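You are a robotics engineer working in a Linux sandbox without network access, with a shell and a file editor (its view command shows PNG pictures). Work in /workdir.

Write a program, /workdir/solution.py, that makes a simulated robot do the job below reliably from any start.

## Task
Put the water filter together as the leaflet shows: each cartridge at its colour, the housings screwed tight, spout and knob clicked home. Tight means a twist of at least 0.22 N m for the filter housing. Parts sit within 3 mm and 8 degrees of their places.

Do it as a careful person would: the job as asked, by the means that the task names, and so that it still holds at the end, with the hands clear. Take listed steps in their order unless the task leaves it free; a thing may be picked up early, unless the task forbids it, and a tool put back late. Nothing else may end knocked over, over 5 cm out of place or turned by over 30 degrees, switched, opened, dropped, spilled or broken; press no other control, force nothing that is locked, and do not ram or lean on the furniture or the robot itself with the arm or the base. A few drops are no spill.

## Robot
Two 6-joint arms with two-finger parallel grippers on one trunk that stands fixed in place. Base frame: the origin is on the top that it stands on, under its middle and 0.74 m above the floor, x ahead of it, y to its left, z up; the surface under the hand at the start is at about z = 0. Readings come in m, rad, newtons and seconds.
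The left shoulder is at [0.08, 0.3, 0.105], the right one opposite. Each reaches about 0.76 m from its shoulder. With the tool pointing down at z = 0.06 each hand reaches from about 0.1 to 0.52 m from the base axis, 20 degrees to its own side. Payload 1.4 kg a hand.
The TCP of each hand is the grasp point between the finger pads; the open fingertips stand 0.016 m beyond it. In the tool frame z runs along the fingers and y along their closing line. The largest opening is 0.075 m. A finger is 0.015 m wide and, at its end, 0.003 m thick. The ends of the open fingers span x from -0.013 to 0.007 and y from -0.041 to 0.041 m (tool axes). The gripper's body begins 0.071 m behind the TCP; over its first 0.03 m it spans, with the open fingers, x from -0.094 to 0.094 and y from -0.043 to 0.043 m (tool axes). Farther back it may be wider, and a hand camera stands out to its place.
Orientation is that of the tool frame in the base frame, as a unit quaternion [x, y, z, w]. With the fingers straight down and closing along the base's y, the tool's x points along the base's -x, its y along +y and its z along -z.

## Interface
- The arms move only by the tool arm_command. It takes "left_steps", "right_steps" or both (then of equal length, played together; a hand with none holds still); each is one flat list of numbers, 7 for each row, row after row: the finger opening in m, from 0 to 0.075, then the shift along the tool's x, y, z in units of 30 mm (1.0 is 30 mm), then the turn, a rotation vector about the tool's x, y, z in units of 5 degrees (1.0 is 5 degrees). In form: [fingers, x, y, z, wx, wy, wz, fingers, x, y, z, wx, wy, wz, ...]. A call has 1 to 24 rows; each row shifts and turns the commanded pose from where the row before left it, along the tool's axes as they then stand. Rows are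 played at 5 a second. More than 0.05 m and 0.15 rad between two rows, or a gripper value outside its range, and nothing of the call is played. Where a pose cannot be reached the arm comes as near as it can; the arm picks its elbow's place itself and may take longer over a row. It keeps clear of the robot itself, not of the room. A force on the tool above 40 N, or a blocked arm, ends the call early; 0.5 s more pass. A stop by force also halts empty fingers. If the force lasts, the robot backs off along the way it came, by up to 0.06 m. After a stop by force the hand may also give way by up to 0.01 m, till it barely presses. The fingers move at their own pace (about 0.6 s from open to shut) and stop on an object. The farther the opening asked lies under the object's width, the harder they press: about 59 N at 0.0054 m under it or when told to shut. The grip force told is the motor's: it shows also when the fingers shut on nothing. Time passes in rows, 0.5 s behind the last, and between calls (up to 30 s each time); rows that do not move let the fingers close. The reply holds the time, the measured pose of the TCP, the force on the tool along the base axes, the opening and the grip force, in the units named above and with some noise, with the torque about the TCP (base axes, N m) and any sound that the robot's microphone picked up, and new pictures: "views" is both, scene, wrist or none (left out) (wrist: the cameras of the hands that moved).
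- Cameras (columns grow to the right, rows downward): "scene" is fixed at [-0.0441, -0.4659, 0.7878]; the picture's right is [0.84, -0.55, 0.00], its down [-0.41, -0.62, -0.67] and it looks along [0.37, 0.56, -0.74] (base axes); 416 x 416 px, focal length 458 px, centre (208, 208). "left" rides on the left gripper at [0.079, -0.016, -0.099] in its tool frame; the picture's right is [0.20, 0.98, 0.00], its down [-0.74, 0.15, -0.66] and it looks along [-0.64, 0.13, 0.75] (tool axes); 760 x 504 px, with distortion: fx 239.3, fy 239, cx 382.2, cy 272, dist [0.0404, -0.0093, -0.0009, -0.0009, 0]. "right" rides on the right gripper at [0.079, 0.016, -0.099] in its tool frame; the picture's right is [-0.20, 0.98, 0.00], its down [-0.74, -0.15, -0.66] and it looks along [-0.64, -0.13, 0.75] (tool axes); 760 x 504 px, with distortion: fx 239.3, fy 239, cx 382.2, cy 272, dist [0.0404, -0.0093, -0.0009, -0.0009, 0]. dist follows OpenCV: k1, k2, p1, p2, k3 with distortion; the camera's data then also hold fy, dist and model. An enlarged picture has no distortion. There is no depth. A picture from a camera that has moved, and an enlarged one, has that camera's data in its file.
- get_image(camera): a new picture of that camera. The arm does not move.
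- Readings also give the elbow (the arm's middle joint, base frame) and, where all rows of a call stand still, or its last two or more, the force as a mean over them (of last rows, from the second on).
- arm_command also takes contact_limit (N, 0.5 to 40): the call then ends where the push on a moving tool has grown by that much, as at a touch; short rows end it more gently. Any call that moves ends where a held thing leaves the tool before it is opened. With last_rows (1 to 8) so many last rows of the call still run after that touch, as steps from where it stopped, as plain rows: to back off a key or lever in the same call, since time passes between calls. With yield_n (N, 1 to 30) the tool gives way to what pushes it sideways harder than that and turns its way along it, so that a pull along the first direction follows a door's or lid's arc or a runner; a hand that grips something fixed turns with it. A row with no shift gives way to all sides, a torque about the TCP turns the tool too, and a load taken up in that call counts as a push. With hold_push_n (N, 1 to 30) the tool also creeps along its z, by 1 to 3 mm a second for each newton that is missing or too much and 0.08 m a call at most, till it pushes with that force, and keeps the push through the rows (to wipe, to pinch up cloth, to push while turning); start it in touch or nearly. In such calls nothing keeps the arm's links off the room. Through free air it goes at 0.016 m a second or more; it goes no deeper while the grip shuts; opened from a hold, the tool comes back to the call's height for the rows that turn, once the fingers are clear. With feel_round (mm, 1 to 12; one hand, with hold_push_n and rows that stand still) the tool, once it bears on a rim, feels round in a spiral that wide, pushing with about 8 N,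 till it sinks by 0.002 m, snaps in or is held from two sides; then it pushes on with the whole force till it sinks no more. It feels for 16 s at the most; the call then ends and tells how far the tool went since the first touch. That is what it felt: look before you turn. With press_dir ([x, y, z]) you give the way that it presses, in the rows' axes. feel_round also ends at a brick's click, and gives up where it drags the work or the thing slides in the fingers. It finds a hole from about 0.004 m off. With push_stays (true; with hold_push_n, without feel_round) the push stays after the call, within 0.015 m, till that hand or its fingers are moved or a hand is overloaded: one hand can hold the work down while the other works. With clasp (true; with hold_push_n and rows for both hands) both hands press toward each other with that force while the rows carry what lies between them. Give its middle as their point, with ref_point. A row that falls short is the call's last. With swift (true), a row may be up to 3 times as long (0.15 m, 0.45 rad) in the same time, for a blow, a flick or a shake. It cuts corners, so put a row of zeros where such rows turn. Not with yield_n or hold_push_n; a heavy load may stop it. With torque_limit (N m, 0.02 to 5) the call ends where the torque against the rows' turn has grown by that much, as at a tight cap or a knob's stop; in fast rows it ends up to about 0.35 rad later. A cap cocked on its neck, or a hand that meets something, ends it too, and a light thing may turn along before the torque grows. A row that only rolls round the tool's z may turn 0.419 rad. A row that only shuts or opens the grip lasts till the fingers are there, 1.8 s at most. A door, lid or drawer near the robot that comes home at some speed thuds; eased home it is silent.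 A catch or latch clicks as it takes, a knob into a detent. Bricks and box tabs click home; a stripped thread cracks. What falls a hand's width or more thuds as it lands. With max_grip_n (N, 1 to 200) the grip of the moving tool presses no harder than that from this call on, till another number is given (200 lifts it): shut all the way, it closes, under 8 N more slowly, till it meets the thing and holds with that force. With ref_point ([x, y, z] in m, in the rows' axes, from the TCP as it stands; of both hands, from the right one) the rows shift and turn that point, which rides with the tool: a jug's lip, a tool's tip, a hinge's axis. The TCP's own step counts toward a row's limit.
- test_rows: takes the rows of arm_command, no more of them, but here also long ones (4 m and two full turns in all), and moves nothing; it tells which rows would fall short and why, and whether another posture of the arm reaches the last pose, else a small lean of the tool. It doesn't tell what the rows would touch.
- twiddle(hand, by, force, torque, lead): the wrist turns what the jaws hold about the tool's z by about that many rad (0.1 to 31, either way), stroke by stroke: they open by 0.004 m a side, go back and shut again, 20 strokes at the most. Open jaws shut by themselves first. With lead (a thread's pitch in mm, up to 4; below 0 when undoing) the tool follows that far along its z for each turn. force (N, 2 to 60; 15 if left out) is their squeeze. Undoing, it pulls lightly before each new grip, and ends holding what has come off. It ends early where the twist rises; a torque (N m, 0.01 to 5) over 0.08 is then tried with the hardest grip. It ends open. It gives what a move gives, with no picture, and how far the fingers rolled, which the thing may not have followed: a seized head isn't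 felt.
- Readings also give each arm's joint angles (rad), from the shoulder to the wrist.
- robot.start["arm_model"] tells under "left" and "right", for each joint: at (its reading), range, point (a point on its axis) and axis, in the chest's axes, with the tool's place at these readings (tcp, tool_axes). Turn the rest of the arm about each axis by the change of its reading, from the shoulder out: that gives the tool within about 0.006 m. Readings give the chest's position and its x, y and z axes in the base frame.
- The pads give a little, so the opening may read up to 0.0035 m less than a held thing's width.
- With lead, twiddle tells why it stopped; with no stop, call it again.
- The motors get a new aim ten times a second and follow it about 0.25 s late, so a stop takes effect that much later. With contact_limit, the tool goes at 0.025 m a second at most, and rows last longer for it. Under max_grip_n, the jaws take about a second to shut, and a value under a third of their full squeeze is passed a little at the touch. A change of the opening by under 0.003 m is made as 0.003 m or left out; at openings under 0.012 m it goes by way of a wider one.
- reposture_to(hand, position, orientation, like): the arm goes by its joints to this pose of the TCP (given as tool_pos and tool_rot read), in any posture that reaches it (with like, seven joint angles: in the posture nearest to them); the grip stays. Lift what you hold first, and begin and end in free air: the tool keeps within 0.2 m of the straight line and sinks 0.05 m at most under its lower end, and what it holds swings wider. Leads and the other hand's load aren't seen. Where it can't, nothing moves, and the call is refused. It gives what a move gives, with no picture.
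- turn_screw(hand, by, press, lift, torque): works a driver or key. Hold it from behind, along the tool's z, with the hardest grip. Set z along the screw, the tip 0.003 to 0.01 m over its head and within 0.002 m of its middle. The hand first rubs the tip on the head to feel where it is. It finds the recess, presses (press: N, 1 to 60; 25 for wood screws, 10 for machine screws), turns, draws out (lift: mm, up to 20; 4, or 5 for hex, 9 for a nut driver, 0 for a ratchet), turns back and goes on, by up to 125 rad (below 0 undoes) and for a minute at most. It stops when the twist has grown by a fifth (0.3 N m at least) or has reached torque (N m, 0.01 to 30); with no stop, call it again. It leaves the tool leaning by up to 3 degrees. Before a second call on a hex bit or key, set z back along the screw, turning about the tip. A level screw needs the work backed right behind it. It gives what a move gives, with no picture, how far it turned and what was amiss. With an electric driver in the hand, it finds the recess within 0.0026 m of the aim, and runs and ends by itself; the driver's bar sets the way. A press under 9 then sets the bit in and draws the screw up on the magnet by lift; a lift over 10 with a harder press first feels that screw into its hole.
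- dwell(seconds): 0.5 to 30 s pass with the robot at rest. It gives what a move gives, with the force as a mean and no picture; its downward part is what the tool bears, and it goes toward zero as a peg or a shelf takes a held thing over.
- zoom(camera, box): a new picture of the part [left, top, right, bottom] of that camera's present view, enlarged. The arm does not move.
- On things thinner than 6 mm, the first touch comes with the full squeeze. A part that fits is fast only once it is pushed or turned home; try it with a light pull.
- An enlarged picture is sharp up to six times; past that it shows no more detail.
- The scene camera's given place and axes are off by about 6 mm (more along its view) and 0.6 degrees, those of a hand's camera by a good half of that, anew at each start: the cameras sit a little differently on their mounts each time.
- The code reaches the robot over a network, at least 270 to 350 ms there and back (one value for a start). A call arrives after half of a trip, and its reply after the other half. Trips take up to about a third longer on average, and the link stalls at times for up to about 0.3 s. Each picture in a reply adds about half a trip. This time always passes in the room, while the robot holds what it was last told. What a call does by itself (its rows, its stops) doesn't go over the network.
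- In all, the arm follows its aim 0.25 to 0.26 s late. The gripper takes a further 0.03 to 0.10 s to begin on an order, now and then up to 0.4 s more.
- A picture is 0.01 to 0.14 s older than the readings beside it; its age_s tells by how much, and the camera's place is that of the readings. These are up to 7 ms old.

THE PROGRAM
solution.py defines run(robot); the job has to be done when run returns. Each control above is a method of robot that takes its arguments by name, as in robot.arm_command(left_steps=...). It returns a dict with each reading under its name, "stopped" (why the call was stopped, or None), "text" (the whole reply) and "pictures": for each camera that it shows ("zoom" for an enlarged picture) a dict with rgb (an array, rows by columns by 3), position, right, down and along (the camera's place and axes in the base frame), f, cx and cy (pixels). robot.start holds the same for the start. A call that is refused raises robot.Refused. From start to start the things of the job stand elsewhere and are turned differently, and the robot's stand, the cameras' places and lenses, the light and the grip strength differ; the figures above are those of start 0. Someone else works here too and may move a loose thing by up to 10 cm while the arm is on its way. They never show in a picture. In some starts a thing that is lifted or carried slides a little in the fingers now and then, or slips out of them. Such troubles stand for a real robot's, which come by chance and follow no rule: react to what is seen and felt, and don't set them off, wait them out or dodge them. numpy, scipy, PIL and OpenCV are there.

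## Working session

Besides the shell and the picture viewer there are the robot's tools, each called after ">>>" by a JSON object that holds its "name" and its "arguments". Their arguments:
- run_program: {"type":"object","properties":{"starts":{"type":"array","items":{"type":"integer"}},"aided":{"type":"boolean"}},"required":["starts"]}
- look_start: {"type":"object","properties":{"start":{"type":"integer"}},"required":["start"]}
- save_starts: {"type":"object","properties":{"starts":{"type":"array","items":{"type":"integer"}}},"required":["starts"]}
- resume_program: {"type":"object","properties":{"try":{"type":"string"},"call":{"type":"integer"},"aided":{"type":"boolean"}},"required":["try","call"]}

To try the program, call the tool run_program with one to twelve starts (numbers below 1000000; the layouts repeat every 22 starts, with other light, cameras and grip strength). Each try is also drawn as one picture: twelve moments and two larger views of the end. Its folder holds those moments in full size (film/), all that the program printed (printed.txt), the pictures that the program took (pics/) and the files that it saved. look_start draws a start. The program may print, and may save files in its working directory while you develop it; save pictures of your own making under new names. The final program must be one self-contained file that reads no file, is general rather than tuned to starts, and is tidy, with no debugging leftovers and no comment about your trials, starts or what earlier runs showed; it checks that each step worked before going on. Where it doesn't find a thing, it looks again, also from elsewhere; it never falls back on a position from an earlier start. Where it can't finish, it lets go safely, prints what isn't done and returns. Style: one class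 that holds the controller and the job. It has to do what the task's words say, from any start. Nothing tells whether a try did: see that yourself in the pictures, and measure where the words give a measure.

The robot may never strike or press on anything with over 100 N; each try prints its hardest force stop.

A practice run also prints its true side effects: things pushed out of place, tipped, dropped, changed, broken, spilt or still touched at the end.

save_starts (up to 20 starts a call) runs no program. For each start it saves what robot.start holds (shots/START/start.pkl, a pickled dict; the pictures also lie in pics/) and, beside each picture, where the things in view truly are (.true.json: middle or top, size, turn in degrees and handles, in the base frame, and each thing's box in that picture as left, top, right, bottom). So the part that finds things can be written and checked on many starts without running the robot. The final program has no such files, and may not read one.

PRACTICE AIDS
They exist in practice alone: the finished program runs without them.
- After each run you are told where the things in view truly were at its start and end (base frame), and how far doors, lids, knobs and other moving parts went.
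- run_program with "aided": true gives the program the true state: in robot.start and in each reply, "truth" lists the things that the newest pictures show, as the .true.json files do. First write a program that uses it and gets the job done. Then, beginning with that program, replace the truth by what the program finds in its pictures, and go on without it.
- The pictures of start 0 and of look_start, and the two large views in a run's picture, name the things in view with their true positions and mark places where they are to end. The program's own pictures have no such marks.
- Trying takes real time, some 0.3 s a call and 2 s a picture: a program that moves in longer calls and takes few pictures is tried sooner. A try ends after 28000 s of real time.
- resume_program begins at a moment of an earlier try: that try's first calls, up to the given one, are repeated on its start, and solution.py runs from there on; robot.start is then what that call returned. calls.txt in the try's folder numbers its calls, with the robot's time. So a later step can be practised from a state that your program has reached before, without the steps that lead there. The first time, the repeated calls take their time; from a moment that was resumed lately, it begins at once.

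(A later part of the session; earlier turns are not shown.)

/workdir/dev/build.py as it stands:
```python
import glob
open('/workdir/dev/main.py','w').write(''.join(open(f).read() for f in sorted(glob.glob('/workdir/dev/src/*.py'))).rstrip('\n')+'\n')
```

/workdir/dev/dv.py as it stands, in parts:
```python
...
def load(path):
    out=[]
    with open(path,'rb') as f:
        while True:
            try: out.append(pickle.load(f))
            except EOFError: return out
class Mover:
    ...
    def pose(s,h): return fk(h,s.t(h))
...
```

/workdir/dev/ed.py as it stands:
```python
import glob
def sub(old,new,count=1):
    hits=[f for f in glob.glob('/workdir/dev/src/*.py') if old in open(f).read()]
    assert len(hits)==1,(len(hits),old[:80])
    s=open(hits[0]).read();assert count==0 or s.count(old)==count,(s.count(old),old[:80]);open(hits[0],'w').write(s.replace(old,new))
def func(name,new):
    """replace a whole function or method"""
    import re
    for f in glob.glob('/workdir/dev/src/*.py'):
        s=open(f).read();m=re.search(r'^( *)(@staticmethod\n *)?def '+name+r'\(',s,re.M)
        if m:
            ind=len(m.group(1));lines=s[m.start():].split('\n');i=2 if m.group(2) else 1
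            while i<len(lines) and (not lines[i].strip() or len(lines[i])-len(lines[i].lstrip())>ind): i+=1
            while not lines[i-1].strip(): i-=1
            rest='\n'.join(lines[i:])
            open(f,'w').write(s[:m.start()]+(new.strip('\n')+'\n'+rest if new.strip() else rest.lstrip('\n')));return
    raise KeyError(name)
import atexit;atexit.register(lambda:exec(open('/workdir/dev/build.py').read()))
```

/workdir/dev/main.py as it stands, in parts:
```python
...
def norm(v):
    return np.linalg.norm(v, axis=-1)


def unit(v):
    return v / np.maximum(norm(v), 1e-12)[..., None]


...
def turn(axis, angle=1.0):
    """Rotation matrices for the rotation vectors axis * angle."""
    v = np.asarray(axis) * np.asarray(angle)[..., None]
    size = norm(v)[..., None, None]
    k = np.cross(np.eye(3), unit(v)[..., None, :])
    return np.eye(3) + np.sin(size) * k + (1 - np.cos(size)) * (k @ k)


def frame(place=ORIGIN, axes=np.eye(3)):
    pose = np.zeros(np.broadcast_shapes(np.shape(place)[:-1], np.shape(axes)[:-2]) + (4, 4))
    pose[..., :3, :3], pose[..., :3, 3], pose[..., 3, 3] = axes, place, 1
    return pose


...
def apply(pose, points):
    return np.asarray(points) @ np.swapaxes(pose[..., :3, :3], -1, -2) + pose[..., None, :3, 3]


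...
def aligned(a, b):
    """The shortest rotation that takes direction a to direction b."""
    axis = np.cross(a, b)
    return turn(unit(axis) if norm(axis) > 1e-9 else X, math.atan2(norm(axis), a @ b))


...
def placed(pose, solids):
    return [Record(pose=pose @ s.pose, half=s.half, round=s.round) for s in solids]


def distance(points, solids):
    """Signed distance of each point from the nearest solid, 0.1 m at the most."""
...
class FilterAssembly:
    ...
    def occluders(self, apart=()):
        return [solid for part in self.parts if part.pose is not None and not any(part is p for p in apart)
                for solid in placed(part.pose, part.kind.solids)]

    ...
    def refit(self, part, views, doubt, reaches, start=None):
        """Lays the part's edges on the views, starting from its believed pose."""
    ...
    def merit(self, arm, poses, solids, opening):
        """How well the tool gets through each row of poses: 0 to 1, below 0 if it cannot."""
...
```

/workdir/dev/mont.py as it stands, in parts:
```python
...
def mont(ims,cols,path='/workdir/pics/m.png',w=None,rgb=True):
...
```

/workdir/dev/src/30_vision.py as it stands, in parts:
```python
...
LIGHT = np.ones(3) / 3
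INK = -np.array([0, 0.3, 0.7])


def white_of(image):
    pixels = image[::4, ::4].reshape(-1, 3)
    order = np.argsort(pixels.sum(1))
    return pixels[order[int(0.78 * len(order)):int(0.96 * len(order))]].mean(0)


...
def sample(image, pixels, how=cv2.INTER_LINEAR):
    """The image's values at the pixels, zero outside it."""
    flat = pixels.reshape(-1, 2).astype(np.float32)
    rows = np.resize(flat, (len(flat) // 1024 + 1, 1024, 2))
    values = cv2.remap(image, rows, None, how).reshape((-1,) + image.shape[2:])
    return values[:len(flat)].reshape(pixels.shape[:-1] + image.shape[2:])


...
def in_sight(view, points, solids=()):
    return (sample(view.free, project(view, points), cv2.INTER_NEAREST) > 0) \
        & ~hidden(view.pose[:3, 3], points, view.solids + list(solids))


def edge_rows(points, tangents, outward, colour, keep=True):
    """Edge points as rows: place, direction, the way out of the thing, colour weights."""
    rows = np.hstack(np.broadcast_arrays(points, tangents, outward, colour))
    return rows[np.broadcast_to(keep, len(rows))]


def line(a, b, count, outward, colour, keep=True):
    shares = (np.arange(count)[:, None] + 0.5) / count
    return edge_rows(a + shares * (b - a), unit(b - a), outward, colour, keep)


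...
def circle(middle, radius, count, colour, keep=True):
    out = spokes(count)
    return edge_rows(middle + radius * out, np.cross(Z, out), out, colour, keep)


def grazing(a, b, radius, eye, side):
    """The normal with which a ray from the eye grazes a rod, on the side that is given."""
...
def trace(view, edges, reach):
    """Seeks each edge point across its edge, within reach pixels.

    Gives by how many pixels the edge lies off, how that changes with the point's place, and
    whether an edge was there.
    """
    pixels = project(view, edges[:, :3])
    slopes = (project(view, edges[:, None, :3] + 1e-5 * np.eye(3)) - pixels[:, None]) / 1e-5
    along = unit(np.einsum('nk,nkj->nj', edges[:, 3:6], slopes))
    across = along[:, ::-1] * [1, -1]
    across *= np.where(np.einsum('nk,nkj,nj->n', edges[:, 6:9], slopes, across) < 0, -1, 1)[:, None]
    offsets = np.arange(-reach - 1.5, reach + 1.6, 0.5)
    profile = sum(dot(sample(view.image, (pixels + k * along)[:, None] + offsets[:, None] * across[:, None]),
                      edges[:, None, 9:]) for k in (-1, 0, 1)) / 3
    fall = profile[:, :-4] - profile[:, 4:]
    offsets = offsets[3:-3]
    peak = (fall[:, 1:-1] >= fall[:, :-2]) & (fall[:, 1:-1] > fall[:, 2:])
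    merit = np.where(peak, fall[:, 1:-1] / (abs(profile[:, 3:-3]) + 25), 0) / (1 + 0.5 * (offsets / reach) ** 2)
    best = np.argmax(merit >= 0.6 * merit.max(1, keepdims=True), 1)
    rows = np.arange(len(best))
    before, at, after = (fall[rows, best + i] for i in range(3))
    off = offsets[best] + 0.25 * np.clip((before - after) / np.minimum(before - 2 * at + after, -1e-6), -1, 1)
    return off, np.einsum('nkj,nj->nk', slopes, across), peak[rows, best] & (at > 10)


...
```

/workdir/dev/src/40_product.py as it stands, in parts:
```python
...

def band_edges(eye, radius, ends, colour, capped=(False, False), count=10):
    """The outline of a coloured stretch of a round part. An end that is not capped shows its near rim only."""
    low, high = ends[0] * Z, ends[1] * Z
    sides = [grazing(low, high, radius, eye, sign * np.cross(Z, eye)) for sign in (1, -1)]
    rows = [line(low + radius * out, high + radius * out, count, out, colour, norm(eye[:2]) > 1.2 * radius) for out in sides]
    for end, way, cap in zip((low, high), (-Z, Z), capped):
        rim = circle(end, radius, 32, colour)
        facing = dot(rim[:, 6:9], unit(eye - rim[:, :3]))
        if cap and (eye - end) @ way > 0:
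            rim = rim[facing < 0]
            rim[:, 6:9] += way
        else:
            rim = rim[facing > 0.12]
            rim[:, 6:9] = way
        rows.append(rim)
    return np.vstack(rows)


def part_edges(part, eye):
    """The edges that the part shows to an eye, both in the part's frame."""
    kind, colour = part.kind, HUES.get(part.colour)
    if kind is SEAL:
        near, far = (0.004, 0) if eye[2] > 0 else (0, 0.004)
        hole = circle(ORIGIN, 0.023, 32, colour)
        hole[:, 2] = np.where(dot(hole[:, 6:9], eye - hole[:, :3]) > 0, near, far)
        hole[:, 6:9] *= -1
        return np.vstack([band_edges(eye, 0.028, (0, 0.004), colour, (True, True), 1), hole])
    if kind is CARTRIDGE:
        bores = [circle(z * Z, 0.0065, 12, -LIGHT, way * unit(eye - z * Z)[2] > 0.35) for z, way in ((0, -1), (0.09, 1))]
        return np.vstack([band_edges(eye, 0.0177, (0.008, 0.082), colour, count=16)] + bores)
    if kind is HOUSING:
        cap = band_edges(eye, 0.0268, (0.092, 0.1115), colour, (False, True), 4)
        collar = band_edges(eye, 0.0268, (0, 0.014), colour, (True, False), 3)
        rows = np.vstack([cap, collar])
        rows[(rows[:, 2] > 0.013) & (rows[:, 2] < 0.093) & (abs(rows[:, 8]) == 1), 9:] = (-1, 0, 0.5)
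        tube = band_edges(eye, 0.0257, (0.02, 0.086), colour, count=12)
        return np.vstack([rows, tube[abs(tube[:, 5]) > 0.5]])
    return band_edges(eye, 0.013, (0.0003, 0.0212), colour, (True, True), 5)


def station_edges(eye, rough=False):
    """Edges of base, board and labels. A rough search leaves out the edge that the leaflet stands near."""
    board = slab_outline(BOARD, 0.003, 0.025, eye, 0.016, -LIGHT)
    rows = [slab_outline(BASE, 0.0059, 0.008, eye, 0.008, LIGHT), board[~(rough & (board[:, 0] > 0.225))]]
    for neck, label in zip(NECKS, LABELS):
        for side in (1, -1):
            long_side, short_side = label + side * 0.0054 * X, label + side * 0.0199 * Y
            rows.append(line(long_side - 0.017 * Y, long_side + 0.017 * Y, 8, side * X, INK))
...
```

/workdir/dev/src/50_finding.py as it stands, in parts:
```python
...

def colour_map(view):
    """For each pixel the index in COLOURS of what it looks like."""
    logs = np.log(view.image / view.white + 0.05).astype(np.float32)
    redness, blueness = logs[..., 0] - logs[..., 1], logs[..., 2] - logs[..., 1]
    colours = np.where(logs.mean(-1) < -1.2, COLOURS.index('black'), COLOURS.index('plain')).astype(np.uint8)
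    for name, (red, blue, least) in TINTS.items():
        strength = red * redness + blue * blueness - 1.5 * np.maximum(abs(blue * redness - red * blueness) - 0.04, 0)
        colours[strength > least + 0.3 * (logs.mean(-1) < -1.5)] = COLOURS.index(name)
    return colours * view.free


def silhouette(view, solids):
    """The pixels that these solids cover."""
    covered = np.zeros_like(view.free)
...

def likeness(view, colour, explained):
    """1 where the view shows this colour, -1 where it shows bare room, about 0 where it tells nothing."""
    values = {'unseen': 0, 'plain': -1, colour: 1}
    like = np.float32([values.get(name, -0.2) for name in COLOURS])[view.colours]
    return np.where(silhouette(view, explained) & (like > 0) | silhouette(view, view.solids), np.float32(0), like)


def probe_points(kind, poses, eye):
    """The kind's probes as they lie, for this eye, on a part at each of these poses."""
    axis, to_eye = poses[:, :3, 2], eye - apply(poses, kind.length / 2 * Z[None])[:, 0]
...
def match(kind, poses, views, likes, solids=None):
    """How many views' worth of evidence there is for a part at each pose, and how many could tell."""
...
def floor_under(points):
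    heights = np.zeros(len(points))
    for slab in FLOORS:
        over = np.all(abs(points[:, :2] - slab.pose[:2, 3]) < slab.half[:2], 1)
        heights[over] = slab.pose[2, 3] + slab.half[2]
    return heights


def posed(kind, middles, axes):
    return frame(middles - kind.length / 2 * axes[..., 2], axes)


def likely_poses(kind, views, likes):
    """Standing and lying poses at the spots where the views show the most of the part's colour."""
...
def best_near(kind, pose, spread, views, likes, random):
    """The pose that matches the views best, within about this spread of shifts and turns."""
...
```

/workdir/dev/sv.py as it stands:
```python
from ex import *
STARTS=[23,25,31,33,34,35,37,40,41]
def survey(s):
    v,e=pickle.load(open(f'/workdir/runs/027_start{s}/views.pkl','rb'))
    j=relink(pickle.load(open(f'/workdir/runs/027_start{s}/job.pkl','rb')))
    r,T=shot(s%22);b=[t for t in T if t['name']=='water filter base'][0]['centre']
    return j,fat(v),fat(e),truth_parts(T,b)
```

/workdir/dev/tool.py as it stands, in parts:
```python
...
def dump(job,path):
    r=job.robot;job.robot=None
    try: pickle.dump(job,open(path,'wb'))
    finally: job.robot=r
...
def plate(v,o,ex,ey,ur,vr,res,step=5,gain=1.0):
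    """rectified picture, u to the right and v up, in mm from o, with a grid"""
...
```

View /workdir/pics/m.png

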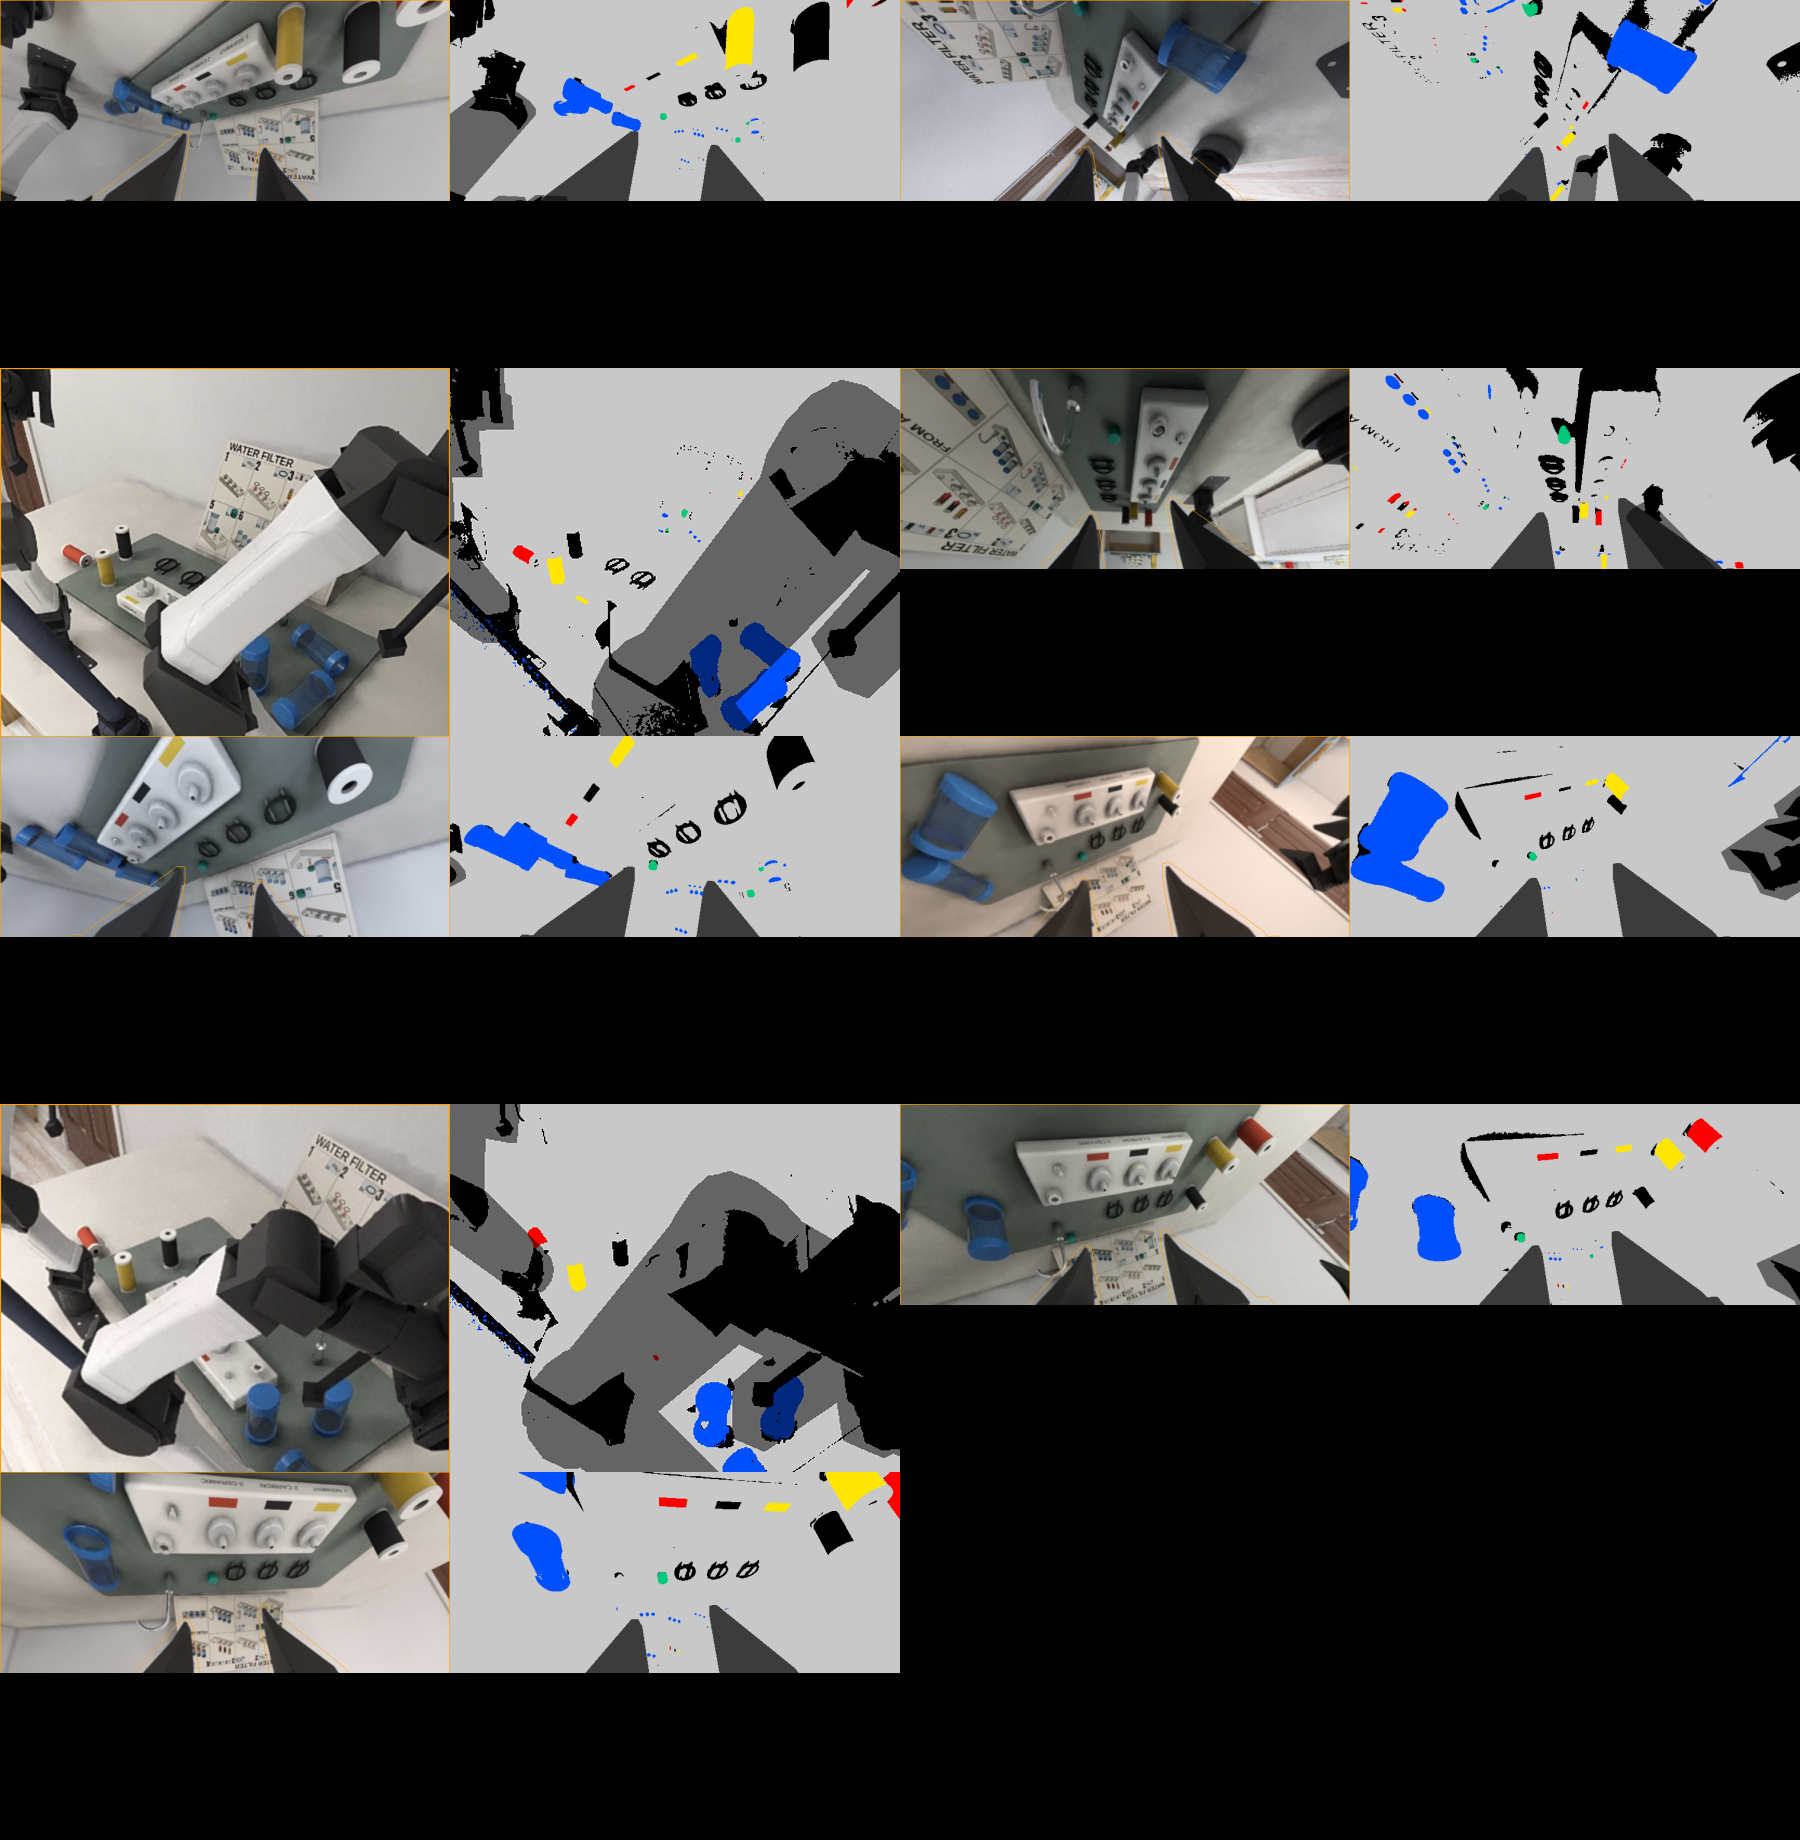

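```bash
cd /workdir/dev; cat > /tmp/e.py <<'E'
import sys; sys.path.insert(0,'/workdir/dev')
from ed import *
func('colour_map','''
def colour_map(view):
    """For each pixel the index in COLOURS of what it looks like."""
    logs = np.log(view.image / view.white + 0.05).astype(np.float32)
    redness, blueness, light = logs[..., 0] - logs[..., 1], logs[..., 2] - logs[..., 1], logs.mean(-1)
    around = cv2.morphologyEx(light, cv2.MORPH_CLOSE, np.ones((11, 11), np.uint8))
    black = light < np.clip(around - 0.3, -1.45, -0.95)
    colours = np.where(black, COLOURS.index('black'), COLOURS.index('plain')).astype(np.uint8)
    for name, (red, blue, least) in TINTS.items():
        strength = red * redness + blue * blueness - 1.5 * np.maximum(abs(blue * redness - red * blueness) - 0.04, 0)
        colours[strength > least + 0.3 * (light < -1.5)] = COLOURS.index(name)
    return colours * view.free
''')
func('likeness','''
def likeness(view, colour, explained):
    """1 where the view shows this colour, -1 where it shows bare room, about 0 where it tells nothing."""
    values = {'unseen': 0, 'plain': -1, colour: 1}
    like = np.float32([values.get(name, -0.2) for name in COLOURS])[view.colours]
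    like[silhouette(view, view.solids) & ((like < 0) | (colour == 'black'))] = 0
    like[silhouette(view, explained) & (like > 0)] = 0
    return like
''')
func('band_edges','''
def band_edges(eye, radius, ends, colour, roundings=(None, None), count=10):
    """The outline of a stretch of a round part. An end with no rounding only borders on the next stretch."""
    low, high = ends[0] * Z, ends[1] * Z
    sides = [grazing(low, high, radius, eye, sign * np.cross(Z, eye)) for sign in (1, -1)]
    rows = [line(low + radius * out, high + radius * out, count, out, colour, norm(eye[:2]) > 1.2 * radius) for out in sides]
    for end, way, rounding in zip((low, high), (-Z, Z), roundings):
        rim = circle(end - way * (rounding or 0), radius - (rounding or 0), 32, colour)
        out, to_eye = rim[:, 6:9], unit(eye - rim[:, :3])
        if rounding is None:
            rows.append(edge_rows(rim[:, :3], rim[:, 3:6], way, colour, dot(out, to_eye) > 0.2))
        else:
            normal = unit(np.cross(rim[:, 3:6], to_eye))
            normal *= np.sign(dot(normal, out + way))[:, None]
            keep = (dot(normal, out) > 0) & (normal @ way > 0)
            rows.append(edge_rows(rim[:, :3] + rounding * normal, rim[:, 3:6], normal, colour, keep))
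    return np.vstack(rows)
''')
func('part_edges','''
def part_edges(part, eye):
    """The edges that the part shows to an eye, both in the part's frame."""
    kind, colour = part.kind, HUES.get(part.colour)
    if kind is SEAL:
        near, far = (0.004, 0) if eye[2] > 0 else (0, 0.004)
        hole = circle(ORIGIN, 0.0225, 32, colour)
        hole[:, 2] = np.where(dot(hole[:, 6:9], eye - hole[:, :3]) > 0, near, far)
        hole[:, 6:9] *= -1
        return np.vstack([band_edges(eye, 0.0275, (0, 0.004), colour, (0, 0), 1), hole])
    if kind is CARTRIDGE:
        bores = [circle(z * Z, 0.0065, 12, -LIGHT, way * unit(eye - z * Z)[2] > 0.35) for z, way in ((0, -1), (0.09, 1))]
        return np.vstack([band_edges(eye, 0.0177, (0.008, 0.082), colour, count=16)] + bores)
    if kind is HOUSING:
        rows = np.vstack([band_edges(eye, 0.0264, (0.092, 0.112), colour, (None, 0.003), 4),
                          band_edges(eye, 0.0268, (0, 0.014), colour, (0, None), 3)])
        rows[(rows[:, 2] > 0.013) & (rows[:, 2] < 0.093) & (abs(rows[:, 8]) == 1), 9:] = ANY
        tube = band_edges(eye, 0.0255, (0.02, 0.086), ANY, count=8)
        mouth = circle(ORIGIN, 0.023, 24, ANY, unit(eye)[2] < -0.3)
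        return np.vstack([rows, tube[abs(tube[:, 5]) > 0.5], mouth])
    if kind is KNOB:
        return band_edges(eye, 0.0127, (0, 0.022), colour, (0.0005, 0.003), 5)
    rows = [band_edges(eye, 0.009, (0.018, 0.049), ANY, count=8)[:16], band_edges(eye, 0.005, (0.001, 0.016), ANY, count=4)[:8]]
    for a, b in zip(SPOUT_LINE, SPOUT_LINE[1:]):
        for sign in (1, -1):
            out = grazing(a, b, 0.0045, eye, sign * np.cross(b - a, eye - a))
            rows.append(line(a + 0.0045 * out, b + 0.0045 * out, 2, out, ANY, abs(unit(b - a) @ unit(eye - a)) < 0.9))
    return np.vstack(rows)
''')
sub('''INK = -np.array([0, 0.3, 0.7])
''','''INK = -np.array([0, 0.3, 0.7])
ANY = np.zeros(3)                                           # any change of colour will do
''')
sub('''    profile = sum(dot(sample(view.image, (pixels + k * along)[:, None] + offsets[:, None] * across[:, None]),
                      edges[:, None, 9:]) for k in (-1, 0, 1)) / 3
    fall = profile[:, :-4] - profile[:, 4:]
''','''    strip = sum(sample(view.image, (pixels + k * along)[:, None] + offsets[:, None] * across[:, None]) for k in (-1, 0, 1)) / 3
    profile = dot(strip, edges[:, None, 9:])
    fall = np.where(edges[:, 9:].any(1)[:, None], profile[:, :-4] - profile[:, 4:], norm(strip[:, :-4] - strip[:, 4:]))
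''')
sub("best = np.argmax(merit >= 0.6 * merit.max(1, keepdims=True), 1)","best = np.argmax(merit >= np.where(edges[:, 9:].any(1), 0.6, 1)[:, None] * merit.max(1, keepdims=True), 1)")
open('/workdir/dev/src/50_finding.py','a').write('''

def flipped(kind, pose):
    return pose @ frame(kind.length * Z, turn(X, math.pi))


def at_rest(kind, pose):
    """The pose made to stand or lie flat on what is under it, if it nearly does."""
    middle, axis = apply(pose, kind.length / 2 * Z[None]), pose[:3, 2]
    for ideal, height, slack in ((np.sign(axis[2]) * Z, kind.length / 2, 0.3), (unit(axis * [1, 1, 0]), kind.radius, 0.04)):
        place = middle[0] * [1, 1, 0] + (floor_under(middle)[0] + height) * Z
        if norm(ideal - axis) < slack and abs(place - middle[0])[2] < 0.004:
            return posed(kind, place, aligned(axis, ideal) @ pose[:3, :3])
    return pose
''')
open('/workdir/dev/src/72_parts.py','w').write('''
    # ------------------------------------------------------------ finding the parts

    def likes(self, part, views):
        alike = [p for p in self.parts if p.colour == part.colour and p is not part and p.pose is not None]
        explained = [solid for p in alike for solid in placed(p.pose, p.kind.solids)] + RAILS * (part.colour == 'black')
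        return [likeness(view, part.colour, explained) for view in views]

    def locate(self, part, views):
        """Seeks the part in these views. Tells whether they show it."""
        kind, likes = part.kind, self.likes(part, views)
        poses = likely_poses(kind, views, likes)
        others = [TABLE, BASE] + self.occluders([part])
        poses = poses[distance(apply(poses, kind.length / 2 * Z[None])[:, 0], others) > 0.4 * min(kind.radius, kind.length)]
        scores = match(kind, poses, views, likes)[0]
        standing = poses[:, 2, 2] > 0.5
        tried = [best_near(kind, poses[np.argmax(scores - 100 * (standing != wanted))], [kind.radius / 5] * 3 + [0.12] * 3,
                           views, likes, self.random) for wanted in set(standing)]
        scores, telling = match(kind, np.array(tried), views, likes, self.occluders([part]) + [BASE])
        best = np.argmax(scores)
        part.pose = tried[best]
        part.evidence = scores[best], telling[best]
        self.measure(part, views)

    def measure(self, part, views):
        kind = part.kind
        doubt = np.diag([0.005] * 3 + [0.1] * 3) ** 2
        starts = [part.pose, flipped(kind, part.pose)] if kind is HOUSING else [part.pose]
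        fits = []
        for part.pose in starts:
            fits.append(self.refit(part, views, doubt, (4, 3, 2, 2)))
        part.fits = fits
        part.pose = at_rest(kind, max(fits, key=lambda fit: fit.share).pose)
''')
E
python /tmp/e.py
cat > c3.py <<'E'
from sv import *
def newparts(): return [Record(kind=k,colour=c,pose=None,done=False) for k,c in [(HOUSING,'blue')]*3+[(CARTRIDGE,'yellow'),(CARTRIDGE,'red'),(KNOB,'teal'),(CARTRIDGE,'black')]+[(SEAL,'black')]*3]
def mid(p): return apply(p.pose,p.kind.length/2*Z[None])[0]
if __name__=='__main__':
  out={}
  for s in STARTS:
    j,v,e,P=survey(s);V=v+e[:1];t0=time.time()
    for w in V: w.white=white_of(w.image);w.colours=colour_map(w)
    j.parts=newparts()
    for p in j.parts: j.locate(p,V)
    print(s,round(time.time()-t0,1))
    for p in j.parts:
        t=min([q for q in P if q.kind is p.kind and q.colour==p.colour],key=lambda q:norm(mid(q)-mid(p)))
        print('  ',p.kind.name[:4],p.colour[:3],mm(mid(p)-mid(t)),'tilt',round(math.degrees(math.acos(np.clip(p.pose[2,2],-1,1)))),round(math.degrees(math.acos(t.pose[2,2]))),np.round(p.evidence,1),[(f.good,round(f.share,2)) for f in p.fits])
    out[s]=[(p.kind.name,p.colour,p.pose) for p in j.parts]
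  pickle.dump(out,open('found.pkl','wb'))
E
python c3.py
```

```text
23 14.5
   hous blu [-0.9  0.1  0. ] tilt 90 90 [11.9 12.4] [(950, 0.73), (827, 0.76)]
   hous blu [-0.4  0.2  0. ] tilt 90 90 [10.3 11.7] [(688, 0.64), (668, 0.69)]
   hous blu [ 0.4 -0.9  0. ] tilt 90 91 [5.5 6.3] [(396, 0.71), (485, 0.73)]
   cart yel [-0.  -0.2  0. ] tilt 0 0 [10.9 11.2] [(678, 0.87)]
   cart red [-0.3 -0.4  0. ] tilt 0 0 [7.2 7.2] [(445, 0.9)]
   knob tea [ 0.4 -0.2 -0. ] tilt 0 0 [ 9.  11.6] [(400, 0.77)]
   cart bla [-0.5 -0.4  0. ] tilt 0 0 [7.4 8.3] [(536, 0.92)]
   seal bla [-0.2 -0.2 -0. ] tilt 0 0 [6.3 7.2] [(779, 0.81)]
   seal bla [-0.3 -0.4 -0. ] tilt 0 0 [5.1 6. ] [(690, 0.8)]
   seal bla [-0.4 -0.6 -0. ] tilt 0 0 [5.1 5.7] [(680, 0.78)]
25 12.3
   hous blu [-0.5 -0.9  0. ] tilt 90 90 [10.9 12.3] [(648, 0.57), (793, 0.72)]
   hous blu [-0.5 -0.4  0. ] tilt 90 90 [ 8.6 10.2] [(514, 0.58), (558, 0.63)]
   hous blu [ 0.   2.5 -0.9] tilt 78 102 [3.5 5.7] [(347, 0.81), (429, 0.78)]
   cart yel [-0.1 -0.3  0. ] tilt 0 0 [10.7 10.7] [(658, 0.9)]
   cart red [0.1 0.3 0. ] tilt 0 0 [5.7 5.7] [(338, 0.95)]
   knob tea [-0.2  0.1 -0. ] tilt 0 0 [12.4 13.3] [(460, 0.81)]
   cart bla [ 0.1 -0.1  0. ] tilt 0 0 [ 9.3 12.8] [(815, 0.93)]
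   seal bla [-0.3 -0.3 -0. ] tilt 0 0 [5.4 6.2] [(727, 0.79)]
   seal bla [-0.2 -0.1 -0. ] tilt 0 0 [5.7 6.6] [(737, 0.8)]
   seal bla [-0.6 -0.7 -0. ] tilt 0 0 [5.5 6.1] [(698, 0.76)]
31 12.9
   hous blu [-0.  -0.1  0. ] tilt 0 0 [ 9.2 11.3] [(718, 0.81), (649, 0.55)]
   hous blu [0.6 0.7 0. ] tilt 90 90 [9.4 9.7] [(659, 0.84), (643, 0.73)]
   hous blu [-0.8  0.6  0. ] tilt 90 90 [5.1 5.1] [(314, 0.77), (371, 0.7)]
   cart yel [-0.1 -0.   0. ] tilt 0 0 [10.6 10.6] [(628, 0.91)]
   cart red [ 0.4 -0.1  1. ] tilt 90 90 [4.8 5.2] [(289, 0.85)]
   knob tea [ 0.1 -0.  -0. ] tilt 0 0 [12.5 12.6] [(501, 0.95)]
   cart bla [0. 0. 0.] tilt 0 0 [ 8.8 10.9] [(693, 0.97)]
   seal bla [ 0.1 -0.2 -0. ] tilt 0 0 [5.6 7.1] [(705, 0.78)]
   seal bla [ 0.1 -0.2 -0. ] tilt 0 0 [6.4 6.8] [(740, 0.8)]
   seal bla [-0.  -0.2 -0. ] tilt 0 0 [5.2 5.5] [(705, 0.76)]
33 11.2
   hous blu [-0.3  0.2  0. ] tilt 0 0 [12.  12.1] [(813, 0.83), (722, 0.6)]
   hous blu [ 0.9  0.7 -1.2] tilt 82 82 [6.7 7.7] [(310, 0.49), (417, 0.66)]
   hous blu [ 0.2 -1.6  0. ] tilt 90 90 [2.5 3. ] [(172, 0.65), (212, 0.69)]
   cart yel [ 0.1 -0.   0. ] tilt 0 0 [12.6 12.7] [(736, 0.89)]
   cart red [-0.6 -0.8  0. ] tilt 0 0 [8.6 8.6] [(505, 0.9)]
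   knob tea [-0.2  0.  -0. ] tilt 0 0 [12.2 12.2] [(381, 0.78)]
   cart bla [-0.1 -0.3  0. ] tilt 0 0 [4.9 5.9] [(429, 0.85)]
   seal bla [-0.3 -0.2 -0. ] tilt 0 0 [5.4 6.6] [(709, 0.76)]
   seal bla [-0.4 -0.4 -0. ] tilt 0 0 [5.8 6.4] [(699, 0.76)]
   seal bla [-0.8 -0.7 -0. ] tilt 0 0 [5.2 5.6] [(636, 0.69)]
34 11.6
   hous blu [0.7 0.1 0. ] tilt 90 90 [7.2 9.2] [(657, 0.7), (427, 0.53)]
   hous blu [0.2 0.2 0. ] tilt 90 90 [8.7 9.7] [(474, 0.55), (704, 0.71)]
   hous blu [-0.6 -0.2 -0.6] tilt 102 100 [5.7 5.7] [(318, 0.68), (295, 0.63)]
   cart yel [0.3 0.3 1. ] tilt 90 90 [5.8 6.7] [(232, 0.66)]Traceback (most recent call last):
  File "/workdir/dev/c3.py", line 13, in <module>
    t=min([q for q in P if q.kind is p.kind and q.colour==p.colour],key=lambda q:norm(mid(q)-mid(p)))
ValueError: min() iterable argument is empty
```

```bash
cd /workdir/dev; sed -i 's/t=min(\[q for q in P if q.kind is p.kind and q.colour==p.colour\],key/t=min([q for q in P if q.kind is p.kind and q.colour==p.colour] or [p],key/' c3.py; python c3.py | awk '/^[0-9]/||/hous|cart|knob/' | tail -40
cat > c4.py <<'E'
from c3 import *
F=pickle.load(open('found.pkl','rb'));ims=[]
for s in (23,25,33,41):
    j,v,e,P=survey(s)
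    for n,c,pose in F[s][:3]:
        m=apply(pose,.056*Z[None])[0];ws=sorted([w for w in v if in_sight(w,apply(pose,np.array([0*Z,.112*Z]))).all()],key=lambda w:norm(w.pose[:3,3]-m))
        for w in (ws[:2]+ws[-1:]) if ws else v[:3]:
            ex=pose[:3,2];ey=unit(np.cross(ex,w.pose[:3,3]-m));ims.append(plate(w,pose[:3,3],ex,ey,(-30,142),(-40,40),.6,step=500,gain=200/white_of(w.image).mean()))
mont(ims,6)
E
python c4.py
```

```text
34 10.3
   hous blu [0.7 0.1 0. ] tilt 90 90 [7.2 9.2] [(657, 0.7), (427, 0.53)]
   hous blu [0.2 0.2 0. ] tilt 90 90 [8.7 9.7] [(474, 0.55), (704, 0.71)]
   hous blu [-0.6 -0.2 -0.6] tilt 102 100 [5.7 5.7] [(318, 0.68), (295, 0.63)]
   cart yel [0.3 0.3 1. ] tilt 90 90 [5.8 6.7] [(232, 0.66)]
   cart red [0. 0. 0.] tilt 0 0 [5.3 5.5] [(374, 0.95)]
   knob tea [-0.1  0.1 -0. ] tilt 0 0 [13.2 14. ] [(503, 0.83)]
   cart bla [-0.1 -0.2  0. ] tilt 0 0 [ 9.3 14. ] [(899, 0.95)]
35 10.7
   hous blu [-1.1  0.5  0. ] tilt 90 90 [ 9.1 11. ] [(625, 0.6), (609, 0.64)]
   hous blu [-1.1  0.8  0. ] tilt 90 90 [9.1 9.4] [(569, 0.66), (557, 0.54)]
   hous blu [ 0.4 -1.1  0. ] tilt 90 90 [5.8 5.8] [(270, 0.61), (345, 0.68)]
   cart yel [ 0.1 -0.1  0. ] tilt 0 0 [12.6 12.9] [(717, 0.87)]
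   cart red [1.3 3.  0. ] tilt 90 90 [3.1 3.1] [(106, 0.66)]
   knob tea [-0.3  0.4 -0. ] tilt 0 0 [13.5 13.5] [(499, 0.87)]
   cart bla [-0.4 -0.3  0. ] tilt 0 0 [ 8.3 10.6] [(655, 0.87)]
37 10.6
   hous blu [-0.4  0.2  0. ] tilt 0 0 [10.4 11. ] [(776, 0.87), (735, 0.64)]
   hous blu [-0.2 -0.1  0. ] tilt 0 0 [ 9.7 11.5] [(746, 0.79), (680, 0.56)]
   hous blu [-0.4  0.9  0. ] tilt 90 89 [4.1 4.4] [(313, 0.79), (299, 0.67)]
   cart yel [-0.4  0.   0. ] tilt 0 0 [6.3 6.3] [(402, 0.92)]
   cart red [0.  2.6 1. ] tilt 90 90 [2.9 3.3] [(155, 0.85)]
   knob tea [-0.1  0.2 -0. ] tilt 0 0 [12. 12.] [(470, 0.94)]
   cart bla [-0.1  0.   0. ] tilt 0 0 [ 9.9 11.6] [(738, 0.95)]
40 10.5
   hous blu [-0.2  0.1  0. ] tilt 0 0 [9.6 9.7] [(639, 0.81), (574, 0.61)]
   hous blu [-0.5 -0.   0. ] tilt 90 90 [5.9 7.2] [(429, 0.69), (540, 0.7)]
   hous blu [-122.    46.5  -10. ] tilt 90 90 [0.8 4.9] [(176, 0.41), (111, 0.25)]
   cart yel [-0.4 -0.2  0. ] tilt 0 0 [11.9 12.1] [(662, 0.86)]
   cart red [-0.5 -0.7  0. ] tilt 0 0 [6.5 6.7] [(403, 0.84)]
   knob tea [-2.7  1.7  1.4] tilt 69 0 [ 8.9 10.4] [(288, 0.66)]
   cart bla [0.1 0.  0. ] tilt 0 0 [11.7 13.2] [(792, 0.91)]
41 10.3
   hous blu [-0.5 -0.5  0. ] tilt 90 90 [12.4 12.4] [(780, 0.73), (1073, 0.8)]
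   hous blu [0.3 0.5 0. ] tilt 90 89 [6.7 8.1] [(492, 0.7), (432, 0.56)]
   hous blu [-1.   1.4  0. ] tilt 90 90 [5.4 5.8] [(350, 0.7), (382, 0.67)]
   cart yel [-0.3 -0.2  0. ] tilt 0 0 [8.5 8.5] [(457, 0.83)]
   cart red [-0.2 -0.6  0. ] tilt 0 0 [4.4 4.4] [(273, 0.85)]
   knob tea [-0.3  0.2 -0. ] tilt 0 0 [15. 15.] [(551, 0.95)]
   cart bla [-0.2 -0.3  0. ] tilt 0 0 [8.2 9. ] [(583, 0.93)]
```

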